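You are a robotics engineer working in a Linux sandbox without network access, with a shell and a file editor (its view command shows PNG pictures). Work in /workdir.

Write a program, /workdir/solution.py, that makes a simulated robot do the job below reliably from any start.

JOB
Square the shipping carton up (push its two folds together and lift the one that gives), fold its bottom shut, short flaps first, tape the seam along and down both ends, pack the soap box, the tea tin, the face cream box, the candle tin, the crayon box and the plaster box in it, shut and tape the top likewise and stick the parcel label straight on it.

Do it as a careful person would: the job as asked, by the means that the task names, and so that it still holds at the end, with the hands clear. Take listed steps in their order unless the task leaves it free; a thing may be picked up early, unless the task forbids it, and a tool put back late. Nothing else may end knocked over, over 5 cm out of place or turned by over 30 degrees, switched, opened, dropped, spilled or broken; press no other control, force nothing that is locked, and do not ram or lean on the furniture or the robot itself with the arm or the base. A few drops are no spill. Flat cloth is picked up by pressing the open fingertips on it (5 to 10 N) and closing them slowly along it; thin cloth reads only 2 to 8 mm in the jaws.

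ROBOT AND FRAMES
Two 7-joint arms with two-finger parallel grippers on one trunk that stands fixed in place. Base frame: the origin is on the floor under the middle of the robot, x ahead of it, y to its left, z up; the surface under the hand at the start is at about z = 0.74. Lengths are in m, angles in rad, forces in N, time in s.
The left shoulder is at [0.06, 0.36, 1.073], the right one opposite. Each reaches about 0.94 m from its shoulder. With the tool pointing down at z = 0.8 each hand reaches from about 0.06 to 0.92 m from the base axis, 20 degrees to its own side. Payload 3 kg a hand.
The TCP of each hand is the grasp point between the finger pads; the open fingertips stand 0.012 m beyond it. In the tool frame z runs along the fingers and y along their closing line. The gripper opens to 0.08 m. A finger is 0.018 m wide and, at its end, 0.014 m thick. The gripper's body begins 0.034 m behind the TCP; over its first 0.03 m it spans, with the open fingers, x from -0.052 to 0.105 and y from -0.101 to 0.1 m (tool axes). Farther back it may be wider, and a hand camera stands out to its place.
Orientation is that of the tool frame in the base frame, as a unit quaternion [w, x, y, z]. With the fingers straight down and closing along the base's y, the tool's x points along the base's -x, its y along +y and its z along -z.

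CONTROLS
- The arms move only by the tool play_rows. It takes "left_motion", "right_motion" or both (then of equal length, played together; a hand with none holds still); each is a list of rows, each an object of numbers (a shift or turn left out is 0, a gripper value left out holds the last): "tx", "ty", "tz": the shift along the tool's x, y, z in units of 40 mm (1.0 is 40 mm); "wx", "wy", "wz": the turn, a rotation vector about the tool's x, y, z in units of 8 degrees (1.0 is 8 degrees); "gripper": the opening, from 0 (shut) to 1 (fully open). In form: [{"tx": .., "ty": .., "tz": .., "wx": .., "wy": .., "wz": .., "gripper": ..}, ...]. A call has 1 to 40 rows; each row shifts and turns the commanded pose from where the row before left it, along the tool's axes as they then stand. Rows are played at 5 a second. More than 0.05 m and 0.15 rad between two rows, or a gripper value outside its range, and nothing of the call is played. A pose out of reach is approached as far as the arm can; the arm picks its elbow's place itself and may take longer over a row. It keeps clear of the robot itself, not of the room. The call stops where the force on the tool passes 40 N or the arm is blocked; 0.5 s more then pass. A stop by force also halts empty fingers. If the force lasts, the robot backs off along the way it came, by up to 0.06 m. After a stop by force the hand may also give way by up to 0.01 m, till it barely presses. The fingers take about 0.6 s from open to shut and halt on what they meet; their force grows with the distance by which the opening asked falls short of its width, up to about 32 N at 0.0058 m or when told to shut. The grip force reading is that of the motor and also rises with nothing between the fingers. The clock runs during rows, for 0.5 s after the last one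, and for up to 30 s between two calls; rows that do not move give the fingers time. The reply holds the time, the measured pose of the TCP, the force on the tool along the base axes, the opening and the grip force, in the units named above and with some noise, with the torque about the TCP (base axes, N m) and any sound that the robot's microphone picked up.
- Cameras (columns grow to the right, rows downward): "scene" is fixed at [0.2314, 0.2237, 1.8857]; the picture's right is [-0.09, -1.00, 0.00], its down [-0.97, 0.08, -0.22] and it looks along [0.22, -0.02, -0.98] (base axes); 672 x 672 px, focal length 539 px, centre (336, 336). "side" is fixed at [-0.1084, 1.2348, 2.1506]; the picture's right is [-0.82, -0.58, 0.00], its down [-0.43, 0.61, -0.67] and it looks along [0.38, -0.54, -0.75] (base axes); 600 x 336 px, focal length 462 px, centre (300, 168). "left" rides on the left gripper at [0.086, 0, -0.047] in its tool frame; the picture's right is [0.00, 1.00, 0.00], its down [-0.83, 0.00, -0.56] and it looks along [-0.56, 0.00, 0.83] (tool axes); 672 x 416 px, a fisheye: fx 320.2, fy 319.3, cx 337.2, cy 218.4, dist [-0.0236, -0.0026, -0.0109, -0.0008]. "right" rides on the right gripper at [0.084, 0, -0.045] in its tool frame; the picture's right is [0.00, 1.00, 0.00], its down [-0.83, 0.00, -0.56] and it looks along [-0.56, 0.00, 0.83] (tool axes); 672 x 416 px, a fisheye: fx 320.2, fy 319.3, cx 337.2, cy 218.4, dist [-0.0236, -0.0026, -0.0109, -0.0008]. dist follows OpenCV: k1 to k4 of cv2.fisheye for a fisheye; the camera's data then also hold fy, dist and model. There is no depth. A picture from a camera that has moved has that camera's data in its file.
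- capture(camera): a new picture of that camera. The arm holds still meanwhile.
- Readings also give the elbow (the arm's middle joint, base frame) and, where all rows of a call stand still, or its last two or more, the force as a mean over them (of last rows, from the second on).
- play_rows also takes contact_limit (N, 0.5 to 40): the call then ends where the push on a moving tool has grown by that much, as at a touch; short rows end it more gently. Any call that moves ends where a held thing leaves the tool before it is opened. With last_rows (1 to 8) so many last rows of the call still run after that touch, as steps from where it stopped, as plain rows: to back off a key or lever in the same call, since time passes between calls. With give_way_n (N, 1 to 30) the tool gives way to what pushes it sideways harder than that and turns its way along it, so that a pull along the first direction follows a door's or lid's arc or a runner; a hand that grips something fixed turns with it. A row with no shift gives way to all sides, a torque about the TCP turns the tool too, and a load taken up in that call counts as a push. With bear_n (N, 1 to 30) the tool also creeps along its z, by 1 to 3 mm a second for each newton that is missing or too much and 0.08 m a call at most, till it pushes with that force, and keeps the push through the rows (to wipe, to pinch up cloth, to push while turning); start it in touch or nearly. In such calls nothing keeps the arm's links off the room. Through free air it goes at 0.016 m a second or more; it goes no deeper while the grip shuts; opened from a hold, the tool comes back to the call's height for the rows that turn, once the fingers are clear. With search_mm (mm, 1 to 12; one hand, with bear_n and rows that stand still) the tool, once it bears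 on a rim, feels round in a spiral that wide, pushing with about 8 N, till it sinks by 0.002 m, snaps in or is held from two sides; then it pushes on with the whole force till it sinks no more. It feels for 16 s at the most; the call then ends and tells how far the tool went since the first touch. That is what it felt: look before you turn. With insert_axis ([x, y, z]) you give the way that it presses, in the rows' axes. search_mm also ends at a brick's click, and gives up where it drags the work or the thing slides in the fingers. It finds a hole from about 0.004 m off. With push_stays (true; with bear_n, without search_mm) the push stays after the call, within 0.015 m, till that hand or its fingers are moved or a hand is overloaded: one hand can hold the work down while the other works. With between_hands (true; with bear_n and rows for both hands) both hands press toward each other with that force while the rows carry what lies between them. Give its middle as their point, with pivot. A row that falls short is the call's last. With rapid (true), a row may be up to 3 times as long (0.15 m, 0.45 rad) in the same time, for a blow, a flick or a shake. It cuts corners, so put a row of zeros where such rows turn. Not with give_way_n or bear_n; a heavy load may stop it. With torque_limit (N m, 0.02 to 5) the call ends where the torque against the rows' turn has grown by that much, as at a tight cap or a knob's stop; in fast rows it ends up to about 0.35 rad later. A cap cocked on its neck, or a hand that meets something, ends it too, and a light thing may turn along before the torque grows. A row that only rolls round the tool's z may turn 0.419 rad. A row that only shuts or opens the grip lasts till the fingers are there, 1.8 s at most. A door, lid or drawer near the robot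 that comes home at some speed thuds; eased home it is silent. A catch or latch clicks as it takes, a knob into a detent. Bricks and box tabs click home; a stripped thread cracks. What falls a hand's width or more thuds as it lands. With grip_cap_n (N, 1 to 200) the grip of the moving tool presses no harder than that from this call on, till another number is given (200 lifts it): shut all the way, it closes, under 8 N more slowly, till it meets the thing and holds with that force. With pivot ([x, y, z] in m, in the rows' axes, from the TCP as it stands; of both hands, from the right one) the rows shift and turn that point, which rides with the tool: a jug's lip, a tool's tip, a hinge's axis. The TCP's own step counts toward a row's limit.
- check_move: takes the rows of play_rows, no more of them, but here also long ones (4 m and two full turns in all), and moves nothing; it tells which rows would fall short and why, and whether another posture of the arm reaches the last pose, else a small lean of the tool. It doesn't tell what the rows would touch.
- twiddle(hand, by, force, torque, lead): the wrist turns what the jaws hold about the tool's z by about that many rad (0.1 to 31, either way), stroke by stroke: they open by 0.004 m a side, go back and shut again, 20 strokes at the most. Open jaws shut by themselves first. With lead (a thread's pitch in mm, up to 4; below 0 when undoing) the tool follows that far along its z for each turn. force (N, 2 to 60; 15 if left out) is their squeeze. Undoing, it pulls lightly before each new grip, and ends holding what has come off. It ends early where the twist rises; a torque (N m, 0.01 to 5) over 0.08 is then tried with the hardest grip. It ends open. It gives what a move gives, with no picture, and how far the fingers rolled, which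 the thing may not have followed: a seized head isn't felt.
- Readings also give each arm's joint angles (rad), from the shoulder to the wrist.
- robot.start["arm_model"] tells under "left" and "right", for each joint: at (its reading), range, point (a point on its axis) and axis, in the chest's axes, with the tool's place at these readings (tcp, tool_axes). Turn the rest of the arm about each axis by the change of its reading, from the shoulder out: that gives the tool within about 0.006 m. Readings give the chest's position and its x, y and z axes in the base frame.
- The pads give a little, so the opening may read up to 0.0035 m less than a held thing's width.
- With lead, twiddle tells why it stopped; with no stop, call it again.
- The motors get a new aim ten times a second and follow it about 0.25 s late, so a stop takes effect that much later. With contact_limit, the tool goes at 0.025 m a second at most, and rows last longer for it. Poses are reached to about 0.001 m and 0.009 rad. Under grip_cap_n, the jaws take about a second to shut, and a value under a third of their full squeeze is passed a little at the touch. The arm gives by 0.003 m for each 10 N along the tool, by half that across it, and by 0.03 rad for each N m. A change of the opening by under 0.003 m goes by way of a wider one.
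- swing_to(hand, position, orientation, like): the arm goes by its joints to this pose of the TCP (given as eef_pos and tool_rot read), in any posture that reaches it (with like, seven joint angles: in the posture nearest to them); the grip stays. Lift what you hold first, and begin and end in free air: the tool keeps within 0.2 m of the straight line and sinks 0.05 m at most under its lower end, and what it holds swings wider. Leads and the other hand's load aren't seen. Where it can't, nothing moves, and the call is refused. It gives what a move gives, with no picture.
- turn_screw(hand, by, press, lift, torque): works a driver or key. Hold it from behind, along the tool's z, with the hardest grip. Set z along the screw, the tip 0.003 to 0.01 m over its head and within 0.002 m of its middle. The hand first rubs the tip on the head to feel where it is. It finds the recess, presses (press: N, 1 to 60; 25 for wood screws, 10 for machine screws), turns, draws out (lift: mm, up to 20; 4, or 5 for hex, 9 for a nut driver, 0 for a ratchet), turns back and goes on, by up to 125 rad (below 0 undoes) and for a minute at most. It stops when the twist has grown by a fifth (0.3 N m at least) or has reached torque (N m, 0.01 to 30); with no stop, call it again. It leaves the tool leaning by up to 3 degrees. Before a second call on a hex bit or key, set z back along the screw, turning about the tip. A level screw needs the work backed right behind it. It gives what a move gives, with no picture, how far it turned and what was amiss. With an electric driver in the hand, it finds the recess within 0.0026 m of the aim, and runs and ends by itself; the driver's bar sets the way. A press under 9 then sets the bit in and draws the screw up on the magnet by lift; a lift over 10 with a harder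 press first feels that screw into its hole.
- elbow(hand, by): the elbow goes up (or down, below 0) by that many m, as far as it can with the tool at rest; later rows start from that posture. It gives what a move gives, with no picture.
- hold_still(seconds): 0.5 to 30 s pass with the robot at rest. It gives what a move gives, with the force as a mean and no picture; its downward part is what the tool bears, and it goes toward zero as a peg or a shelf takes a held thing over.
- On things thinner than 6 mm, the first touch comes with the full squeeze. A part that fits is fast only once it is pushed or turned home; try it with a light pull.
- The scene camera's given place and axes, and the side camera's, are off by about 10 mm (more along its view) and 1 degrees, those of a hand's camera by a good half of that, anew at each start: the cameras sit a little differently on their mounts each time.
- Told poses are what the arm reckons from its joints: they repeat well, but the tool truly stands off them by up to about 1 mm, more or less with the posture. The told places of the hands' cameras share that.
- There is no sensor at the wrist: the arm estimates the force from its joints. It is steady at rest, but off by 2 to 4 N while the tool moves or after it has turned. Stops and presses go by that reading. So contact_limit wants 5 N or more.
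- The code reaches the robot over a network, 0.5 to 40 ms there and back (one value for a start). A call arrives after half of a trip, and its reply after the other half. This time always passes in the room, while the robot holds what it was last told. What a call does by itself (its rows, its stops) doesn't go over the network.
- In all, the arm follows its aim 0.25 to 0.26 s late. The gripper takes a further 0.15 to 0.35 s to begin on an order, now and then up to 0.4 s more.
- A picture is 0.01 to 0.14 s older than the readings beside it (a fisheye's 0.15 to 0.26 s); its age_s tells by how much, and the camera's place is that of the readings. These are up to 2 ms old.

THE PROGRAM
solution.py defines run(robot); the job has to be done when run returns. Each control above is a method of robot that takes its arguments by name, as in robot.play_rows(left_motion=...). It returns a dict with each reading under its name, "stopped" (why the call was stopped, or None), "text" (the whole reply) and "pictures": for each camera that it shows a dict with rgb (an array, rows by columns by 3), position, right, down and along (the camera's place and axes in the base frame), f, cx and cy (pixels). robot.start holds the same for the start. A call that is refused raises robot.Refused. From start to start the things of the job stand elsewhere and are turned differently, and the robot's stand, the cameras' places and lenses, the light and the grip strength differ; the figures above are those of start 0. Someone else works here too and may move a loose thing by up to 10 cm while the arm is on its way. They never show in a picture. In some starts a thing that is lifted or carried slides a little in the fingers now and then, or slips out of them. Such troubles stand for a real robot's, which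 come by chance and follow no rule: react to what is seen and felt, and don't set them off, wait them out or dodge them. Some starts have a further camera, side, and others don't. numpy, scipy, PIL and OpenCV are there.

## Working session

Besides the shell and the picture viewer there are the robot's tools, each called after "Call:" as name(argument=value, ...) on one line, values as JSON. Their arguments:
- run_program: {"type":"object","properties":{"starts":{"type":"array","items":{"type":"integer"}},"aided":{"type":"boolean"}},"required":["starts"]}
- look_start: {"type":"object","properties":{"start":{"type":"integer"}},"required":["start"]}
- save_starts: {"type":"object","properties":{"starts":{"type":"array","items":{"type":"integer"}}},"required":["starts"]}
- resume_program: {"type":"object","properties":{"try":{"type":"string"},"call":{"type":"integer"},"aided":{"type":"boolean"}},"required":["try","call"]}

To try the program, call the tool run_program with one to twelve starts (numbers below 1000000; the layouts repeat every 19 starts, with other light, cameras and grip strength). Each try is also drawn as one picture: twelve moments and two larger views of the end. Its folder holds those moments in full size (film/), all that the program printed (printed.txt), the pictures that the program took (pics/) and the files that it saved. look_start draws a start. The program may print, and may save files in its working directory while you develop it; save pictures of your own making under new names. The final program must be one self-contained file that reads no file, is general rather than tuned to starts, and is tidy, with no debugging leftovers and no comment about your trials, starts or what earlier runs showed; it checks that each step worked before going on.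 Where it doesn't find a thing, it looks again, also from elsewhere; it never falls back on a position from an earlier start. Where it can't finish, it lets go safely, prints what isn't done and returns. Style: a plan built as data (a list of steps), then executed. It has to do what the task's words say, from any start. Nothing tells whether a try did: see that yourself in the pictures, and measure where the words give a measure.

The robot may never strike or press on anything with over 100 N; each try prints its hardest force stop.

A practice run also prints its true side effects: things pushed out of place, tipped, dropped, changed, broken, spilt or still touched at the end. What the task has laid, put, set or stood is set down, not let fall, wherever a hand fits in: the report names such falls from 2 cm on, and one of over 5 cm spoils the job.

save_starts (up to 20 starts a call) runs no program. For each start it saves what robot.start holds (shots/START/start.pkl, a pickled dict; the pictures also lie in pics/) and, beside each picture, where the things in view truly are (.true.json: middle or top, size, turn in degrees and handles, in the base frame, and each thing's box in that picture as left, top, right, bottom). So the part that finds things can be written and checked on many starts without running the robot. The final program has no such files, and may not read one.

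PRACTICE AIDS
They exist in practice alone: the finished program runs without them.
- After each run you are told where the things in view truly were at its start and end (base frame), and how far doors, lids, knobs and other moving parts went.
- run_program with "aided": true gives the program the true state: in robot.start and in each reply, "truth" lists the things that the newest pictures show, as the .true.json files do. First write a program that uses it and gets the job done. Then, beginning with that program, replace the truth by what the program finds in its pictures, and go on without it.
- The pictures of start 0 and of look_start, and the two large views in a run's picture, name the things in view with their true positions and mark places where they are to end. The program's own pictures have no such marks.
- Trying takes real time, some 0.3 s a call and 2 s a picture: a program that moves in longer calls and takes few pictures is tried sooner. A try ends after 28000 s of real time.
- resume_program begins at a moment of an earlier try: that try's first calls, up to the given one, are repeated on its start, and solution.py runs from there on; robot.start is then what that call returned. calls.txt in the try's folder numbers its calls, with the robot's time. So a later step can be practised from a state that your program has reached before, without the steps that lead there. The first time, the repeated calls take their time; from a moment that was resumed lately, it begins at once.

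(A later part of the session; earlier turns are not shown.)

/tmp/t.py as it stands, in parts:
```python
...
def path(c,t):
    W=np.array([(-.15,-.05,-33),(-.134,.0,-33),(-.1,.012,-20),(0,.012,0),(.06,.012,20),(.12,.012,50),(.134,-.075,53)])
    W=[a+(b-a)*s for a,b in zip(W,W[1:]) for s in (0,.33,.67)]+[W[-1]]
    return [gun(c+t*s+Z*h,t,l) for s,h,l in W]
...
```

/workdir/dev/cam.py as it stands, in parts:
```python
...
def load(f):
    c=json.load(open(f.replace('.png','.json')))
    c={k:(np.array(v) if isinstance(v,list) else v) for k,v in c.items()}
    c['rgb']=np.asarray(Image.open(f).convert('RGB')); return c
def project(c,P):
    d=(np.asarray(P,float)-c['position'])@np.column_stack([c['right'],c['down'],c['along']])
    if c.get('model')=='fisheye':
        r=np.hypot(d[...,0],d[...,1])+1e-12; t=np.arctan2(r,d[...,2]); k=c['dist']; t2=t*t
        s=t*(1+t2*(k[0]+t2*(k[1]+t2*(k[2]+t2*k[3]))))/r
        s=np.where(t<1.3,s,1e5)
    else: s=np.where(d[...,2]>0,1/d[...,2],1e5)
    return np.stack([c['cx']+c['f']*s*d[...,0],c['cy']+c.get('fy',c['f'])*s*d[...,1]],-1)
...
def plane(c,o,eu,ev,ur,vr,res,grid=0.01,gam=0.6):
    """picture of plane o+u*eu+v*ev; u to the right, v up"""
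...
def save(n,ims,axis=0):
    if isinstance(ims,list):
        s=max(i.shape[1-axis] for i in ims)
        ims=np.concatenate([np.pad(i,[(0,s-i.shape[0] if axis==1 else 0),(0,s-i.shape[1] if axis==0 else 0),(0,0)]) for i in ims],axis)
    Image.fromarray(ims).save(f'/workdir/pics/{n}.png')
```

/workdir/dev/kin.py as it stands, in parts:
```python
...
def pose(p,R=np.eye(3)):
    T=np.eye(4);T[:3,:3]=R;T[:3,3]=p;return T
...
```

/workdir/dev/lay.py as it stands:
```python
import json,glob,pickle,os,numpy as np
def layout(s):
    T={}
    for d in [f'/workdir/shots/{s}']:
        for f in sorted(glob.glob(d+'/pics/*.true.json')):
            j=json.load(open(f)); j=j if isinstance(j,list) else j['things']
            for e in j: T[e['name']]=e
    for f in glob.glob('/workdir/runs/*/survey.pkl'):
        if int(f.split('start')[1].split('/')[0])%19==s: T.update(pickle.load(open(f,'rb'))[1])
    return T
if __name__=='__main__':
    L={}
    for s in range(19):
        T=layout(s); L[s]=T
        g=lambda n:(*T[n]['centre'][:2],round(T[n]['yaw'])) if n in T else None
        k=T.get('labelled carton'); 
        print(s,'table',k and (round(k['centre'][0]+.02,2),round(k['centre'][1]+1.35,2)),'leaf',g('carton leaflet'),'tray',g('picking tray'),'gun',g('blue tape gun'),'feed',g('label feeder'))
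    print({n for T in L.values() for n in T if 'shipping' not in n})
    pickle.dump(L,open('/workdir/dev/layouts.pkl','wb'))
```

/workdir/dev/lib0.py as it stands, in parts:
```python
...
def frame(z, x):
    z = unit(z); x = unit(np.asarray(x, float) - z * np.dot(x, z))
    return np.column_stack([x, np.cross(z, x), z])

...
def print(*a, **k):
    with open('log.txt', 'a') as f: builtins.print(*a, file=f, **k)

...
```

```bash
cd /workdir
cat > /tmp/v.py <<'E'
import pickle,sys,glob
sys.path.insert(0,'dev')
from cam import *
out=[]
for f in ['005_start0','005_start2','005_start12','005_start17','005_start18','025_start22','025_start23','025_start26']:
    P=pickle.load(open(f'runs/{f}/survey.pkl','rb'))[0]
    xs=np.arange(.1,1.15,.003); ys=np.arange(-.75,.85,.003)
    G=np.stack([*np.meshgrid(xs,ys[::-1]),np.full((len(ys),len(xs)),.745)],-1)
    S=0;W=0;meds=[]
    for c in P:
        m=project(c,G).astype('f4')
        ok=np.zeros(c['rgb'].shape[:2],'u1'); cv2.circle(ok,(int(c['cx']),int(c['cy'])),330,1,-1); ok[295:,100:250]=0; ok[295:,430:580]=0
        im=cv2.remap(c['rgb'],m,None,cv2.INTER_LINEAR).astype('f4'); w=cv2.remap(ok,m,None,0)/np.linalg.norm(G-c['position'],axis=-1)**8
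        k=(w>0)&(im[...,0]>im[...,2]*1.25)
        med=np.median(im[k],0); meds.append(med); im*=np.array([170,135,90])/med
        S=S+im*w[...,None];W=W+w
    print(f,np.array(meds)[:4].astype(int).tolist())
    out.append(np.clip(S/(W[...,None]+1e-9),0,255).astype('u1'))
save('a',[np.hstack(out[:4]),np.hstack(out[4:])])
E
python3 /tmp/v.py
```

```text
005_start0 [[79, 71, 49], [112, 101, 75], [78, 68, 48], [104, 92, 68]]
005_start2 [[110, 96, 67], [128, 115, 84], [123, 104, 73], [124, 109, 81]]
005_start12 [[95, 82, 56], [110, 96, 69], [111, 94, 64], [118, 100, 72]]
005_start17 [[102, 88, 62], [103, 87, 60], [104, 88, 61], [106, 86, 62]]
005_start18 [[87, 79, 55], [101, 89, 62], [100, 88, 62], [115, 98, 69]]
025_start22 [[102, 91, 64], [120, 105, 75], [87, 75, 53], [107, 92, 65]]
025_start23 [[107, 95, 66], [114, 97, 67], [100, 85, 57], [105, 86, 58]]
025_start26 [[100, 86, 61], [114, 100, 71], [96, 79, 55], [113, 96, 68]]
```

View /workdir/pics/a.png

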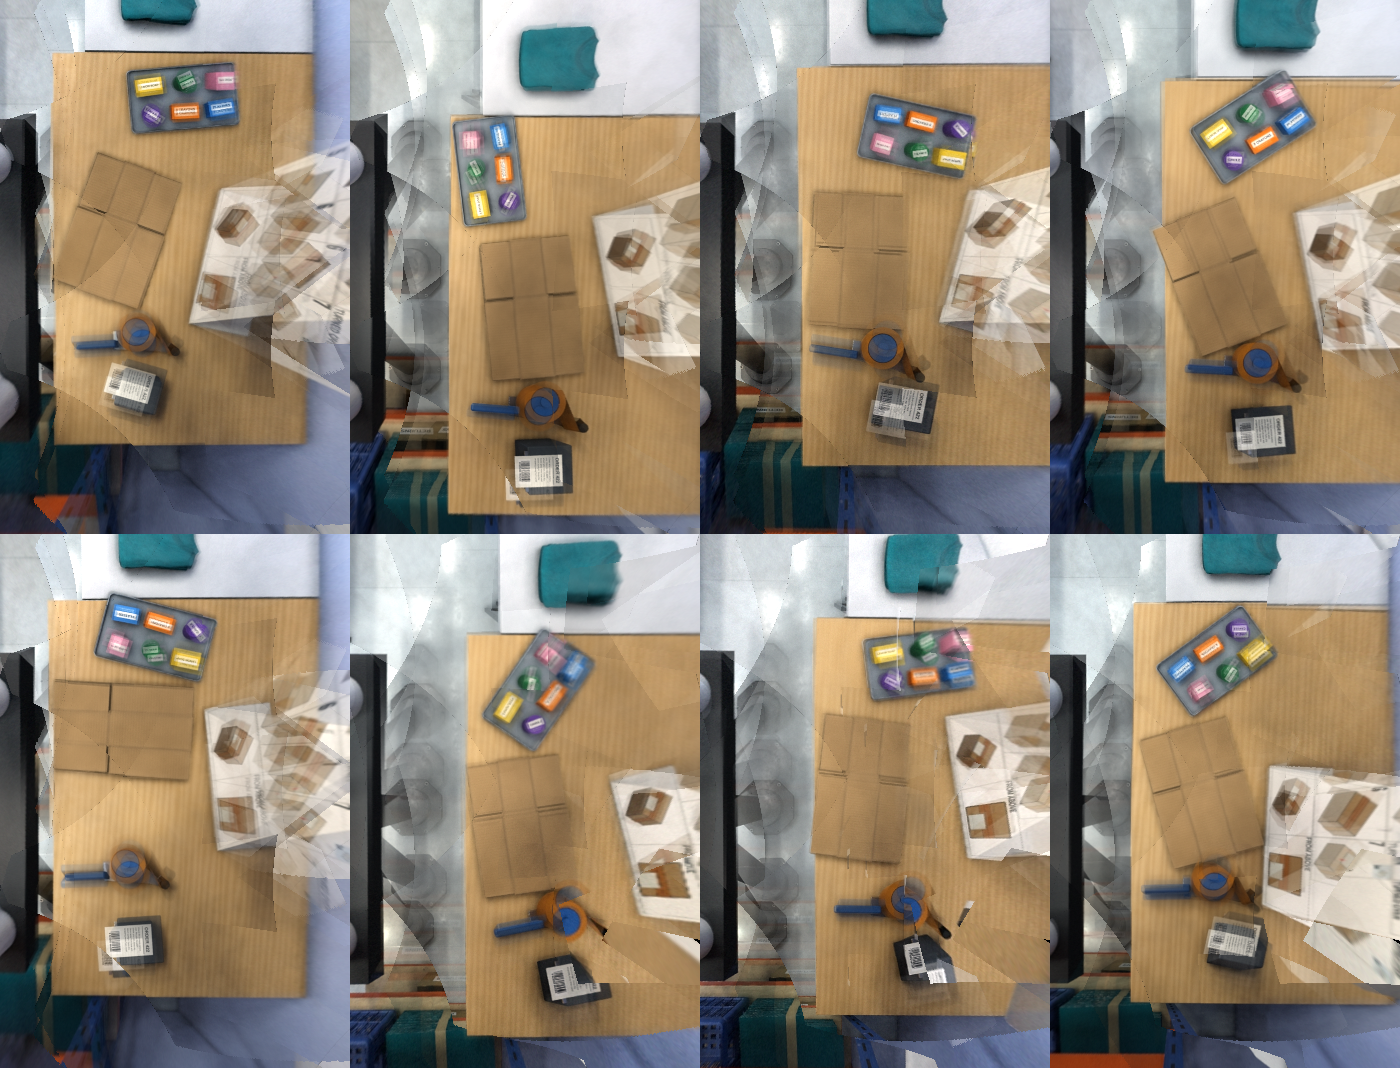

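```bash
mkdir -p /workdir/src; cd /workdir/src; cat > a_base.py <<'E'
"""Sets up a flat shipping carton, tapes its bottom, packs it, tapes its top and labels it.

The file has four parts: geometry, motion (Arm, Rig), sight (View, Eyes) and the job, whose
steps are listed in PLAN at the end.  Poses are 4 x 4 matrices in the base frame, lengths are
in metres, and angles are in degrees except for joint angles.
"""
import itertools
import math
from collections import namedtuple

import cv2
import numpy as np
from scipy.ndimage import maximum_filter1d
from scipy.optimize import least_squares
from scipy.spatial.transform import Rotation

# ---------------------------------------------------------------------------- geometry

X, Y, Z = np.eye(3)
HANDS = ("left", "right")
inv, norm = np.linalg.inv, np.linalg.norm


class Trouble(Exception):
    """A step did not come out as it should."""


def vec(*values):
    return np.array(values, float)


def unit(v):
    return v / norm(v, axis=-1, keepdims=True)


def sin(angle):
    return np.sin(np.radians(angle))


def cos(angle):
    return np.cos(np.radians(angle))


def pose(position=(0, 0, 0), rotation=np.eye(3)):
    matrix = np.eye(4)
    matrix[:3, :3], matrix[:3, 3] = rotation, position
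    return matrix


def shift(x=0.0, y=0.0, z=0.0):
    return pose((x, y, z))


def turn(axis, angle):
    return pose(rotation=Rotation.from_rotvec(axis * math.radians(angle)).as_matrix())


def level(x, y, z, yaw):
    """An upright frame, turned about the vertical."""
    return shift(x, y, z) @ turn(Z, yaw)


def axes(z, x):
    """The frame with this z axis whose x axis lies nearest to x."""
    z = unit(z)
    x = unit(x - z * (x @ z))
    return pose(rotation=np.column_stack([x, np.cross(z, x), z]))


def yaw_of(frame):
    return math.degrees(math.atan2(frame[1, 0], frame[0, 0]))


def wrap(angle, period=360):
    return (angle + period / 2) % period - period / 2


def apply(frame, points):
    return np.asarray(points) @ frame[:3, :3].T + frame[:3, 3]


def apart(a, b):
    """The distance and the angle between two poses."""
    cosine = (np.trace(a[:3, :3].T @ b[:3, :3]) - 1) / 2
    return norm(a[:3, 3] - b[:3, 3]), math.degrees(math.acos(np.clip(cosine, -1, 1)))


def between(a, b, share):
    swing = Rotation.from_matrix(a[:3, :3].T @ b[:3, :3]).as_rotvec()
    return pose(a[:3, 3] + share * (b[:3, 3] - a[:3, 3]),
                a[:3, :3] @ Rotation.from_rotvec(swing * share).as_matrix())


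def sweep(start, end, step):
    """Evenly spaced values from start to end, no farther apart than step."""
    return np.linspace(start, end, math.ceil(abs(end - start) / step) + 1)


class Box:
    """A solid between two corners of a frame."""

    def __init__(self, frame, low, high):
        low, high = vec(*low), vec(*high)
        self.frame, self.half = frame @ pose((low + high) / 2), np.abs(high - low) / 2

    def local(self, points):
        return (points - self.frame[:3, 3]) @ self.frame[:3, :3]

    def distance(self, points):
        beyond = np.abs(self.local(points)) - self.half
        return norm(np.maximum(beyond, 0), axis=-1) + np.minimum(beyond.max(-1), 0)

    def hides(self, eye, points):
        """Which of the points lie behind this box, as seen from the eye."""
        start, half = self.local(eye), np.maximum(self.half - 0.0012, 0.0002)
        way = self.local(points) - start + 1e-12
        a, b = (-half - start) / way, (half - start) / way
        enters, leaves = np.minimum(a, b).max(-1), np.maximum(a, b).min(-1)
        return (enters < leaves) & (enters < 1) & (leaves > 0)


# ---------------------------------------------------------------------------- the things

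TABLE = 0.74
TABLE_DEPTH, TABLE_WIDTH = 0.76, 1.2
TRAY_FLOOR = TABLE + 0.004

# The carton's inside.  Its frames have x along its length and y across it.
LENGTH, WIDTH, HEIGHT, CARD = 0.24, 0.17, 0.102, 0.0035
FLAT_TOP = 0.0125
LABEL_LENGTH, LABEL_WIDTH, FEEDER_TOP = 0.114, 0.076, TABLE + 0.075

# A pair of flaps: their outward direction, their hinges' distance from the middle and height
# over the rim, their length, and half their width.
Flaps = namedtuple("Flaps", "out hinge height length half")
SHORT = Flaps(X, (LENGTH + CARD) / 2, -0.004, 0.0815, 0.082)
LONG = Flaps(Y, (WIDTH + CARD) / 2, 0.0, 0.085, 0.12)
UPRIGHT_RIM = TABLE + CARD / 2 + HEIGHT
UPTURNED_RIM = TABLE + LONG.length + HEIGHT
FLOOR = TABLE + 0.0075

# The tape gun's frame: the middle of its handle, x toward the roller, z up as it lies.
GUN_HEIGHT = TABLE + 0.029
ROLL, ROLL_RADIUS, CORE_RADIUS = vec(0.130, 0.026, 0.024), 0.054, 0.037
ROLLER, ROLLER_RADIUS = vec(0.235, -0.033, 0), 0.012
BLADE = vec(0.2255, -0.006, 0)

# What is packed; row and side give its place along and across the carton.
Item = namedtuple("Item", "name colour size round row side")
SOAP = Item("soap box", "yellow", (0.075, 0.048, 0.028), False, -1, 1)
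TEA = Item("tea tin", "green", (0.050, 0.050, 0.042), True, 1, -1)
CREAM = Item("face cream box", "pink", (0.048, 0.048, 0.042), False, -1, -1)
CANDLE = Item("candle tin", "purple", (0.052, 0.052, 0.034), True, 0, -1)
CRAYONS = Item("crayon box", "orange", (0.078, 0.045, 0.020), False, 1, 1)
PLASTERS = Item("plaster box", "blue", (0.070, 0.044, 0.026), False, 0, 1)
E
cd /workdir; cat > /tmp/v.py <<'E'
import pickle,sys,glob
sys.path.insert(0,'dev')
from cam import *
exec(open('src/a_base.py').read())
np.set_printoptions(suppress=True,precision=2,linewidth=200)
from collections import defaultdict
D=defaultdict(list)
for f in sorted(glob.glob('runs/*/survey.pkl')):
    P,T=pickle.load(open(f,'rb'))[:2]
    for h in HANDS:
        V=[c for c in P if c['hand']==h]; a=np.vstack([c['rgb'].reshape(-1,3) for c in V]).astype('f4'); k=(a[:,0]>a[:,2]*1.25)&(a[:,0]>30); wood=np.median(np.log(a[k]+8),0)
        def F(n,z): return level(*T[n]['centre'][:2],z,T[n]['yaw'])
        pts={}
        for it in (SOAP,TEA,CREAM,CANDLE,CRAYONS,PLASTERS):
            if it.name in T: pts[it.colour]=apply(F(it.name,.744+it.size[2]),[[x,y,0] for x in (-.008,0,.008) for y in (-.017,.017)])
        if 'blue tape gun' in T:
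            G=level(*T['blue tape gun']['handles'][0],T['blue tape gun']['yaw'])
            pts['gunblue']=apply(G,[[x,0,.017] for x in (-.03,0,.03)]+[ROLL+vec(.02,0,0),ROLL-vec(.02,0,0)]);pts['roll']=apply(G,[ROLL+.046*vec(cos(a),sin(a),0) for a in range(0,360,30)])
        if 'picking tray' in T: pts['tray']=apply(F('picking tray',.744),[[x,0,0] for x in np.arange(-.13,.13,.01)])
        if 'parcel label' in T: pts['label']=apply(F('parcel label',.815),[[x,y,0] for x in (-.03,.03) for y in np.arange(-.04,.04,.01)]); pts['feeder']=apply(F('parcel label',.815),[[x,y,0] for x in (-.049,.049) for y in np.arange(-.0,.06,.01)])
        if 'shipping carton' in T: pts['card']=apply(F('shipping carton',.75),[[x,y,0] for x in (-.05,0,.1,.2) for y in (-.1,0,.1)])
        for n,p in pts.items():
            c=min(V,key=lambda c:norm(c['position']-p.mean(0))+9*(abs(project(c,p.mean(0))-(336,150))>(280,130)).any())
            if norm(c['position']-p.mean(0))>.5: continue
            uv=project(c,p).round().astype(int).clip(0,(671,415)); l=np.log(c['rgb'][uv[:,1],uv[:,0]]+8.)-wood
            D[n].append(np.median(np.c_[l[:,0]-l[:,1],l[:,2]-l[:,1],l.mean(1)],0))
for n,v in D.items(): print(n,len(v),np.median(v,0),np.percentile(v,10,axis=0),np.percentile(v,90,axis=0))
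E
python3 /tmp/v.py
```

```text
yellow 18 [-0.05 -0.55  0.15] [-0.11 -0.71  0.09] [-0.03 -0.05  0.36]
green 16 [-0.92 -0.02 -0.42] [-1.09 -0.11 -0.69] [-0.45  0.19  0.02]
pink 12 [0.15 0.48 0.34] [-0.18  0.4   0.07] [0.18 0.5  0.39]
purple 18 [ 0.08  1.   -0.18] [-0.03  0.75 -0.31] [0.22 1.15 0.04]
orange 15 [ 0.34 -0.55 -0.12] [-0.   -0.73 -0.26] [ 0.39  0.19 -0.05]
blue 11 [-0.87  0.74 -0.08] [-0.96  0.54 -0.16] [-0.36  0.8   0.08]
roll 18 [ 0.23 -0.41 -0.47] [-0.12 -0.57 -2.15] [ 0.29  0.21 -0.24]
tray 15 [-0.28  0.41 -0.19] [-0.29  0.39 -0.34] [-0.24  0.43  0.01]
card 28 [ 0.01  0.01 -0.05] [-0.02 -0.   -0.17] [0.02 0.02 0.06]
gunblue 17 [-0.6   0.75 -0.23] [-0.76  0.54 -0.51] [-0.38  0.85  0.17]
label 15 [-0.19  0.34  0.55] [-0.2   0.32  0.34] [-0.18  0.36  0.64]
feeder 16 [-0.27  0.43 -0.71] [-0.29  0.39 -0.96] [-0.22  0.47 -0.45]
```

```bash
cd /workdir/src; cat > c_view.py <<'E'


# ---------------------------------------------------------------------------- sight

# Colours as log(red / green) and log(blue / green), less the same for the table's wood.
COLOURS = {"wood": (0, 0), "grey": (-0.23, 0.37), "yellow": (-0.05, -0.62), "green": (-0.9, -0.03),
           "pink": (0.15, 0.48), "purple": (0.1, 0.95), "orange": (0.3, -0.5), "blue": (-0.7, 0.75)}


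class View:
    """One picture of a hand's fisheye camera."""

    def __init__(self, picture, hand, robot_balls):
        self.hand, self.lens = hand, picture
        self.frame = pose(picture["position"]) @ axes(vec(*picture["along"]), vec(*picture["right"]))
        self.centre, self.focal = vec(picture["cx"], picture["cy"]), vec(picture["f"], picture["fy"])
        self.light = np.log(picture["rgb"].astype("f4") + 8)
        rows, columns = self.light.shape[:2]
        pixels = np.stack(np.meshgrid(np.arange(2, columns, 4), np.arange(2, rows, 4)), -1)
        rays, clear = self.rays(pixels), norm(pixels - self.centre, axis=-1) < 330
        for ball in robot_balls:
            way = ball[:3] - self.eye
            if norm(way) > ball[3] + 0.02:
                clear &= rays @ way < math.sqrt(way @ way - ball[3] ** 2)
        clear[[0, -1]] = False
        self.clear = cv2.resize(clear.astype("f4"), (columns, rows), interpolation=cv2.INTER_NEAREST)
        smooth = cv2.GaussianBlur(self.light, (0, 0), 0.9)
        self.slopes = [cv2.Sobel(smooth, -1, 1 - k, k) / 8 for k in (0, 1)]
        self.masks = {}

    @property
    def eye(self):
        return self.frame[:3, 3]

    def correct(self, mount, wood):
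        """Allows for how the camera sits on its mount, and sorts the pixels by colour."""
        self.frame = self.frame @ mount
        light = cv2.GaussianBlur(self.light, (0, 0), 0.8) - wood
        tint, shade = light[..., ::2] - light[..., 1:2], light.mean(-1)
        nearest = np.argmin([((tint - colour) ** 2).sum(-1) for colour in COLOURS.values()], axis=0)
        masks = {name: nearest == k for k, name in enumerate(COLOURS)}
        sample = (self.clear > 0) & (masks["wood"] | (masks["wood"].mean() < 0.03))
        shade -= np.median(shade[sample])
        masks["white"], masks["dark"] = masks["grey"] & (shade > 0.15), masks["grey"] & (shade <= 0.15)
        self.masks = {name: mask.astype("f4") for name, mask in masks.items()}
        return self

    def bent(self, angle):
        return 1 + sum(k * angle ** (2 * n + 2) for n, k in enumerate(self.lens["dist"]))

    def pixels(self, points):
        local = (points - self.eye) @ self.frame[:3, :3]
        aside = norm(local[..., :2], axis=-1, keepdims=True) + 1e-12
        angle = np.minimum(np.arctan2(aside, local[..., 2:]), 1.4)
        return self.centre + self.focal * local[..., :2] / aside * angle * self.bent(angle)

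    def rays(self, pixels):
        aside = (pixels - self.centre) / self.focal + 1e-9
        angle = seen = norm(aside, axis=-1, keepdims=True)
        for _ in range(6):
            angle = np.minimum(seen / self.bent(angle), 1.4)
        return np.concatenate([aside / seen * np.sin(angle), np.cos(angle)], -1) @ self.frame[:3, :3].T

    def sees(self, points, solids=()):
        seen = sample(self.clear, self.pixels(points)) > 0.9
        for solid in solids:
            seen &= ~solid.hides(self.eye, points)
        return seen

    def edge(self, pixels, normals):
        """From 0 to 1, how clearly an edge with the row's normal runs through each pixel."""
        right, down = (sample(slope, pixels) for slope in self.slopes)
        a, b = normals.T[:, :, None, None]
        step = np.maximum(norm(a * right + b * down, axis=-1) - 2 * norm(b * right - a * down, axis=-1), 0)
        return step / (step + 0.04)


def sample(image, pixels):
    grid = np.float32(pixels if pixels.ndim == 3 else pixels[None])
    return cv2.remap(image, grid, None, cv2.INTER_LINEAR).reshape(pixels.shape[:-1] + image.shape[2:])


def oblong(x0, y0, x1, y1, z=0.0):
    return np.array([(x0, y0, z), (x1, y0, z), (x1, y1, z), (x0, y1, z)], float)


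def disc(centre, radius):
    return centre + radius * np.array([(cos(a), sin(a), 0) for a in range(0, 360, 10)])


def line(a, b, step=0.005):
    """A straight edge, cut into short pieces."""
    points = np.linspace(a, b, math.ceil(norm(np.subtract(a, b)) / step - 1e-6) + 1)
    return np.stack([points[:-1], points[1:]], 1)


def outline(corners, step=0.005):
    return np.concatenate([line(a, b, step) for a, b in zip(corners, np.roll(corners, -1, 0))])


def fit(views, model, values, spans, rounds=(1, 0.35, 0.12, 0.04)):
    """Lays a model's edges on the pictures' edges; returns the values and how well they lie.

    model(*values) gives the pieces of its edges and the solids that may hide them.
    """
    values, spans = vec(*values), vec(*spans)
    ticks = np.linspace(-1, 1, {1: 41, 2: 21, 3: 13, 4: 7}[len(values)])
    grid, middle, quality = np.array(list(itertools.product(ticks, repeat=len(values)))), 60, 0.0
    for share in rounds:
        pieces, solids = model(*values)
        nudged = [model(*(values + nudge))[0].mean(1) for nudge in np.diag(spans * share / 100)]
        score, count = np.zeros(len(grid)), 0
        for view in views:
            seen = view.sees(pieces.mean(1), solids)
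            if not seen.any():
                continue
            pixels = view.pixels(pieces[seen].mean(1))
            along = unit(view.pixels(pieces[seen, 1]) - view.pixels(pieces[seen, 0]))
            normals = along[:, ::-1] * (-1, 1)
            rates = np.array([100 * ((view.pixels(n[seen]) - pixels) * normals).sum(1) for n in nudged])
            reach = np.abs(rates).sum(0) + 1e-6
            offsets = reach[:, None, None] * np.linspace(-1, 1, 2 * middle + 1)[:, None]
            edges = view.edge(pixels[:, None] + normals[:, None] * offsets, normals)
            edges = maximum_filter1d(edges, 2 * (middle // len(ticks) // 2) + 1, axis=1)
            index = np.rint(middle * (1 + grid @ rates / reach)).astype(int)
            score += edges[np.arange(len(edges)), index].sum(1)
            count += len(edges)
        if count:
            values, quality = values + grid[score.argmax()] * spans * share, score.max() / count
    return values, quality


def fit_frame(views, frame, pieces, solids=(), reach=0.012, angle=5):
    """fit for a rigid thing that may have slid and turned on the table."""
    def model(x, y, yaw):
        placed = level(x, y, frame[2, 3], yaw)
        return apply(placed, pieces), [Box(placed @ s.frame, -s.half, s.half) for s in solids]

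    (x, y, yaw), quality = fit(views, model, (*frame[:2, 3], yaw_of(frame)), (reach, reach, angle))
    return level(x, y, frame[2, 3], yaw), quality


class TopView:
    """The pictures laid onto a level plane."""

    def __init__(self, views, z, low=(0.1, -0.75), high=(1.1, 0.85), cell=0.004):
        self.views, self.z, self.cell = views, z, cell
        self.xs, self.ys = (np.arange(a, b, cell) for a, b in zip(low, high))
        self.points = np.stack(np.broadcast_arrays(self.xs, self.ys[:, None], z), -1)
        self.pixels = [view.pixels(self.points) for view in views]
        self.weights = [(sample(view.clear, pixels) > 0.9) / norm(self.points - view.eye, axis=-1) ** 6
                        for view, pixels in zip(views, self.pixels)]

    def blend(self, layers):
        return np.float32(sum(w * layer for w, layer in zip(self.weights, layers)) / (sum(self.weights) + 1e-9))

    def colour(self, name):
        return self.blend(sample(view.masks[name], pixels) for view, pixels in zip(self.views, self.pixels))

    def strokes(self):
        """The edges, as the cosine and sine of twice their normals' angle."""
        layers = []
        for view, pixels in zip(self.views, self.pixels):
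            shade = cv2.GaussianBlur(sample(view.light.mean(-1), pixels), (0, 0), 0.7)
            slope = (cv2.Sobel(shade, -1, 1, 0) + 1j * cv2.Sobel(shade, -1, 0, 1)) / 8
            layers.append(slope ** 2 / (np.abs(slope) ** 2 + 0.02 ** 2))
        parts = [self.blend(part(layer) for layer in layers) for part in (np.real, np.imag)]
        return [part - cv2.GaussianBlur(part, (0, 0), 5) for part in parts]

    def search(self, layers, kernels, yaws):
        """The frame at which kernels(yaw) agree best with the layers, and how well."""
        best = (None, -np.inf)
        for yaw in yaws:
            score = sum(cv2.filter2D(layer, -1, kernel, borderType=cv2.BORDER_CONSTANT)
                        for layer, kernel in zip(layers, kernels(yaw)))
            row, column = np.unravel_index(score.argmax(), score.shape)
            if score[row, column] > best[1]:
                best = level(self.xs[column], self.ys[row], self.z, yaw), score[row, column]
        return best

    def find_patches(self, patches, yaws):
        """Searches for a pattern of (colour, weight, polygon); it scores each colour's share."""
        size = int(max(norm(shape[:, :2], axis=1).max() for _, _, shape in patches) / self.cell) + 2
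        names = sorted({name for name, _, _ in patches})

        def kernels(yaw):
            drawn = {name: np.zeros((2 * size + 1,) * 2, "f4") for name in names}
            for name, weight, shape in patches:
                corners = np.int32(16 * (apply(turn(Z, yaw), shape)[:, :2] / self.cell + size))
                patch = cv2.fillPoly(np.zeros_like(drawn[name]), [corners], 1, shift=4)
                drawn[name] += weight * patch / patch.sum()
            return drawn.values()

        return self.search([self.colour(name) for name in names], kernels, yaws)

    def find_edges(self, pieces, yaws):
        size = int(norm(pieces[..., :2], axis=-1).max() / self.cell) + 3

        def kernels(yaw):
            turned = apply(turn(Z, yaw), pieces)
            columns, rows = np.rint(turned.mean(1)[:, :2] / self.cell + size).astype(int).T
            along = unit(turned[:, 1] - turned[:, 0])
            drawn = np.zeros((2 * size + 1,) * 2, "c8")
            drawn[rows, columns] = -(along[:, 0] + 1j * along[:, 1]) ** 2 / len(pieces)
            return [cv2.GaussianBlur(part.copy(), (0, 0), 0.6) for part in (drawn.real, drawn.imag)]

        return self.search(self.strokes(), kernels, yaws)


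def wood_colour(views):
    light = np.concatenate([view.light[view.clear > 0][::7] for view in views])
    warmth = light[:, 0] - light[:, 2]
    return np.median(light[warmth > np.percentile(warmth, 85) - 0.2], axis=0)


def camera_mounts(views):
    """How each hand's camera sits off its told place: rays to the same spot have to meet."""
    top, spots = TopView(views, TABLE + 0.04, (0.2, -0.65), (1.05, 0.8), 0.0012), []
    for view, pixels in zip(views, top.pixels):
        shade = cv2.normalize(np.exp(view.light.mean(-1) / 2), None, 0, 255, cv2.NORM_MINMAX)
        clear = sample(cv2.erode(view.clear, np.ones((13, 13))), pixels)
        keys, looks = cv2.SIFT_create(1500, contrastThreshold=0.02).detectAndCompute(
            np.uint8(sample(shade, pixels)), np.uint8(clear))
        points = sample(np.float32(top.points), np.array([key.pt for key in keys]) - 0.25)
        spots.append((unit(points - view.eye) @ view.frame[:3, :3], looks))
    pairs = np.unique([(i, j, *spots[i][0][best.queryIdx], *spots[j][0][best.trainIdx])
                       for i, j in itertools.combinations(range(len(views)), 2)
                       for best, second in cv2.BFMatcher().knnMatch(spots[i][1], spots[j][1], k=2)
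                       if best.distance < 0.72 * second.distance], axis=0)

    def mounts(values):
        return {hand: pose(v[:3], Rotation.from_rotvec(v[3:]).as_matrix())
                for hand, v in zip(HANDS, values.reshape(2, 6))}

    def meeting(values, pairs):
        """By how many pixels each pair of rays miss each other, and at what height."""
        mount = mounts(values)
        frames = np.array([view.frame @ mount[view.hand] for view in views])
        one, two = frames[pairs[:, :2].astype(int).T]
        a = np.einsum("nij,nj->ni", one[:, :3, :3], pairs[:, 2:5])
        b = np.einsum("nij,nj->ni", two[:, :3, :3], pairs[:, 5:])
        base, normal = two[:, :3, 3] - one[:, :3, 3], np.cross(a, b)
        far_a, far_b = ((np.cross(base, ray) * normal).sum(1) / (normal ** 2).sum(1) for ray in (b, a))
        miss = views[0].focal[0] * (base * unit(normal)).sum(1) / np.hypot(far_a, far_b)
        return miss, one[:, 2, 3] + far_a * a[:, 2]

    values, usual = np.zeros(12), np.tile([0.006] * 3 + [0.008] * 3, 2)
    miss, height = meeting(values, pairs)
    pairs = pairs[(np.abs(miss) < 20) & (height > TABLE - 0.06) & (height < TABLE + 0.3)]
    if len(pairs) < 60:
        raise Trouble("the pictures show too little to set the hands' cameras by")
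    for leeway in (4, 1, 0.4):
        values = least_squares(lambda v: np.r_[meeting(v, pairs)[0], 0.4 * v / usual], values,
                               loss="cauchy", f_scale=leeway, x_scale=usual).x
    return mounts(values)
E
cat > d_find.py <<'E'


def find_table(top):
    """The frame at the table's near left corner."""
    wood = top.colour("wood")

    def rise(profile):
        return np.convolve(profile, [1] * 8 + [-1] * 8, "same")

    ahead = rise(wood[np.abs(top.ys) < 0.4].mean(0))[top.xs < 0.6]
    aside = rise(wood[:, np.abs(top.xs - 0.6) < 0.15].mean(1))
    sides = np.interp(top.ys - TABLE_WIDTH, top.ys, aside) - aside
    return shift(top.xs[ahead.argmax()], top.ys[np.where(top.ys > 0.35, sides, 0).argmax()], TABLE)


def find_tray(top):
    inner, outer = oblong(-0.16, -0.095, 0.16, 0.095), oblong(-0.18, -0.115, 0.18, 0.115)
    frame, score = top.find_patches([("wood", -3, inner), ("wood", 2, outer), ("dark", 0.5, inner),
                                     *((c, 4, inner) for c in ("yellow", "green", "pink", "purple"))],
                                    range(0, 180, 4))
    return frame if score > 0.5 else None


def find_leaflet(top):
    """The middle of the leaflet's foot, with x pointing under it."""
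    frame, score = top.find_patches([("grey", 1, oblong(0, -0.21, 0.02, 0.21)),
                                     ("white", 0.5, oblong(0, -0.21, 0.15, 0.21)),
                                     ("wood", 1, oblong(-0.02, -0.21, 0, 0.21))], range(-30, 31, 2))
    return frame if score > 1.5 else None


GUN_EDGES = np.concatenate([outline(disc(ROLL, ROLL_RADIUS)), outline(disc(ROLL, CORE_RADIUS)),
                            *(line((-0.06, y, z), (0.055, y, z), 0.003)
                              for y in (-0.011, 0.011) for z in (-0.017, 0.017)),
                            line((-0.06, -0.011, 0.017), (-0.06, 0.011, 0.017), 0.002)])
GUN_SOLIDS = [Box(pose(), (-0.06, -0.011, -0.017), (0.06, 0.011, 0.017)),
              Box(pose(ROLL), (-0.04, -0.04, -0.048), (0.04, 0.04, 0))]


def find_gun(views, **area):
    top = TopView(views, GUN_HEIGHT + 0.02, **area)
    frame, score = top.find_patches([("blue", 1, disc(ROLL, CORE_RADIUS)), ("orange", 2, disc(ROLL, ROLL_RADIUS)),
                                     ("orange", -1, disc(ROLL, CORE_RADIUS)),
                                     ("blue", 1, oblong(-0.06, -0.011, 0.06, 0.011))], range(0, 360, 4))
    if score < 1.6:
        return None
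    frame[2, 3] = GUN_HEIGHT
    return fit_frame(views, frame, GUN_EDGES, GUN_SOLIDS)[0]


def find_label(views, z, **area):
    """The label's middle, with x along it and pointing away from the robot."""
    a, b = LABEL_LENGTH / 2, LABEL_WIDTH / 2
    paper = oblong(-a, -b, a, b)
    frame, score = TopView(views, z, **area).find_patches(
        [("white", 2, paper), ("white", -1.7, oblong(-a - 0.014, -b - 0.014, a + 0.014, b + 0.014))],
        range(-90, 90, 6))
    return fit_frame(views, frame, outline(paper, 0.003), reach=0.008)[0] if score > 0.45 else None


def flat_edges():
    """The flat carton from above, in the frame of the long wall that lies on the table."""
    left, joint, right = -LENGTH / 2, WIDTH - LENGTH / 2, WIDTH + LENGTH / 2
    pieces = []
    for flaps, a, b, z in ((SHORT, left, joint, 0.007), (LONG, joint, right, FLAT_TOP)):
        crease = HEIGHT / 2 + flaps.height
        edge = crease + flaps.length
        pieces += [line((a, y, z), (b, y, FLAT_TOP)) for y in (-edge, -crease, crease, edge)]
        pieces += [line((a, -edge, z), (a, edge, z)), line((b, -edge, FLAT_TOP), (b, edge, FLAT_TOP))]
    return np.concatenate(pieces)


def find_flat(views, **area):
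    frame, score = TopView(views, TABLE + 0.011, cell=0.003, **area).find_edges(flat_edges(), range(0, 360, 2))
    frame[2, 3] = TABLE
    frame, quality = fit_frame(views, frame, flat_edges(), reach=0.008, angle=2.5)
    return frame, score, quality
E
cd /workdir; cat > /tmp/v.py <<'E'
import pickle,sys,glob,time
sys.path.insert(0,'dev')
from lay import layout
import cam
for f in 'a_base c_view d_find'.split(): exec(open(f'src/{f}.py').read())
np.set_printoptions(suppress=True,precision=1,linewidth=200)
R={}
for f in sorted(glob.glob('runs/*/survey.pkl')):
    s=int(f.split('start')[1].split('/')[0]); P,T=pickle.load(open(f,'rb'))[:2]; T={**layout(s%19),**T}; t0=time.process_time()
    V=[View(c,c['hand'],np.c_[apply(c['tool'],[(0,y*.05,z) for y in (-1,1) for z in (0,-.02)]),[.022]*4]) for c in P]
    M=camera_mounts(V); W={h:wood_colour([v for v in V if v.hand==h]) for h in HANDS}
    for v in V: v.correct(M[v.hand],W[v.hand])
    t1=time.process_time()
    top=TopView(V,TABLE+.005); tb=find_table(top); tr=find_tray(top); lf=find_leaflet(top)
    area=dict(low=(tb[0,3]-.08,tb[1,3]-1.2),high=(tb[0,3]+.6,tb[1,3]))
    g=find_gun(V,**area); lb=find_label(V,FEEDER_TOP,**area); fl,sc,q=find_flat(V,**area)
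    def E(F,n,dy=0,per=360,key='centre'):
        if F is None: return 'NONE'
        if n not in T: return '-'
        return np.r_[(F[:2,3]-np.ravel(T[n][key])[:2])*1e3,wrap(yaw_of(F)-T[n]['yaw']-dy,per)]
    print(s,(tb[:2,3]*100),'tray',E(tr,'picking tray',0,180),'leaf',E(None if lf is None else lf@shift(.0965),'carton leaflet',90),'gun',E(g,'blue tape gun',key='handles'),'lab',E(lb,'parcel label',90),'flat',E(fl,'shipping carton'),'%.2f %.2f %.0f+%.0fs'%(sc,q,t1-t0,time.process_time()-t1))
    R[s%19]=dict(table=tb,tray=tr,leaflet=lf,gun=g,label=lb,flat=fl)
pickle.dump(R,open('dev/found.pkl','wb'))
E
python3 /tmp/v.py
```

```text
0 [25.2 70.2] tray [ 4.  2. -1.] leaf [-1.6  2.9  0. ] gun [-0.2 -0.2  0.1] lab [-0.5 -1.3 -0.2] flat [-0.1 -4.7  0.2] 0.28 0.43 4+4s
1 [25.2 70.6] tray [2. 0. 0.] leaf [-1.6 -3.6  0. ] gun [0.5 1.3 0.6] lab [-0.2  0.4 -0.3] flat [1.2 4.1 0.2] 0.29 0.46 4+4s
12 [40.4 65.4] tray [2. 1. 1.] leaf - gun [0.4 1.3 0.6] lab [-0.5  1.7  0.6] flat [-3.   3.5 -0.2] 0.25 0.36 4+5s
17 [45.2 60.6] tray [ 2.  0. -1.] leaf - gun [0.3 0.4 0.4] lab [-0.6  1.5 -0.3] flat [ 1.2  4.4 -0.1] 0.27 0.39 3+5s
18 [25.6 65.8] tray [ 4.  3. -1.] leaf - gun [ 1.2  1.2 -0.2] lab [ 0.8  0.7 -0.4] flat [-3.3 -2.6 -0.1] 0.29 0.43 3+4s
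2 [40.  50.6] tray [ 2.  0. -1.] leaf - gun [ 0.2 -1.7 -0.2] lab [-0.4 -1.2  0.3] flat [1.9 2.7 0.4] 0.28 0.42 3+4s
19 [25.2 70.2] tray [ 4.  2. -1.] leaf [-1.6 -1.1  0. ] gun [ 0.3 -0.6 -0.2] lab [-1.  -1.9 -0.6] flat [ 0.6 -6.4  0.1] 0.28 0.40 3+5s
20 [25.2 70.2] tray [2. 0. 0.] leaf [-1.6  0.4  0. ] gun [-0.1  0.1  0.5] lab [-1.1  0.1 -0.3] flat [ 1.6  3.9 -0.8] 0.29 0.42 3+5s
21 [40.  50.6] tray [ 2. -4. -1.] leaf - gun [-0.2 -0.6 -0.3] lab [-0.6  0.2 -0.2] flat [-4.   1.5  0.5] 0.26 0.36 4+5s
22 [45.2 55.8] tray [3. 8. 0.] leaf - gun [ 1.8  2.8 -0.5] lab [ 5.5 -1.1 -1.9] flat [-1.8  1.9  0.5] 0.23 0.32 3+5s
23 [44.8 60.6] tray - leaf - gun [-1.4  1.  -0.1] lab [-1.5  0.2  0.6] flat [-1.2  1.3  0.1] 0.25 0.36 4+5s
25 [30.  65.4] tray [ 1. -2. -2.] leaf - gun [-1.4 -0.4  0. ] lab [-2.5 -1.1 -0.4] flat [ 0.8  1.9 -0.1] 0.28 0.36 4+5s
26 [34.8 65.4] tray [-2. -1.  0.] leaf - gun [-1.9 -0.3  0.5] lab [-3.3 -1.5  0.1] flat [-0.2 -2.8 -0.4] 0.26 0.35 4+5s
27 [35.2 65. ] tray [ 2. -1. -2.] leaf [0.3 1.3 0. ] gun [ 1.2 -3.1 -0.4] lab [ 1.  -3.6 -0.6] flat [ 3.7 -6.  -0.3] 0.23 0.34 4+5s
28 [29.6 65. ] tray [ 4.  0. -1.] leaf - gun [-2.9 -2.8 -0.6] lab [-3.2 -4.9 -0.4] flat [-3.8  0.2  0.4] 0.23 0.30 3+5s
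29 [35.2 60.6] tray [1. 2. 2.] leaf - gun [0.  2.8 0.2] lab [0.7 3.6 0.6] flat [-1.   7.4  0.1] 0.26 0.37 3+5s
```

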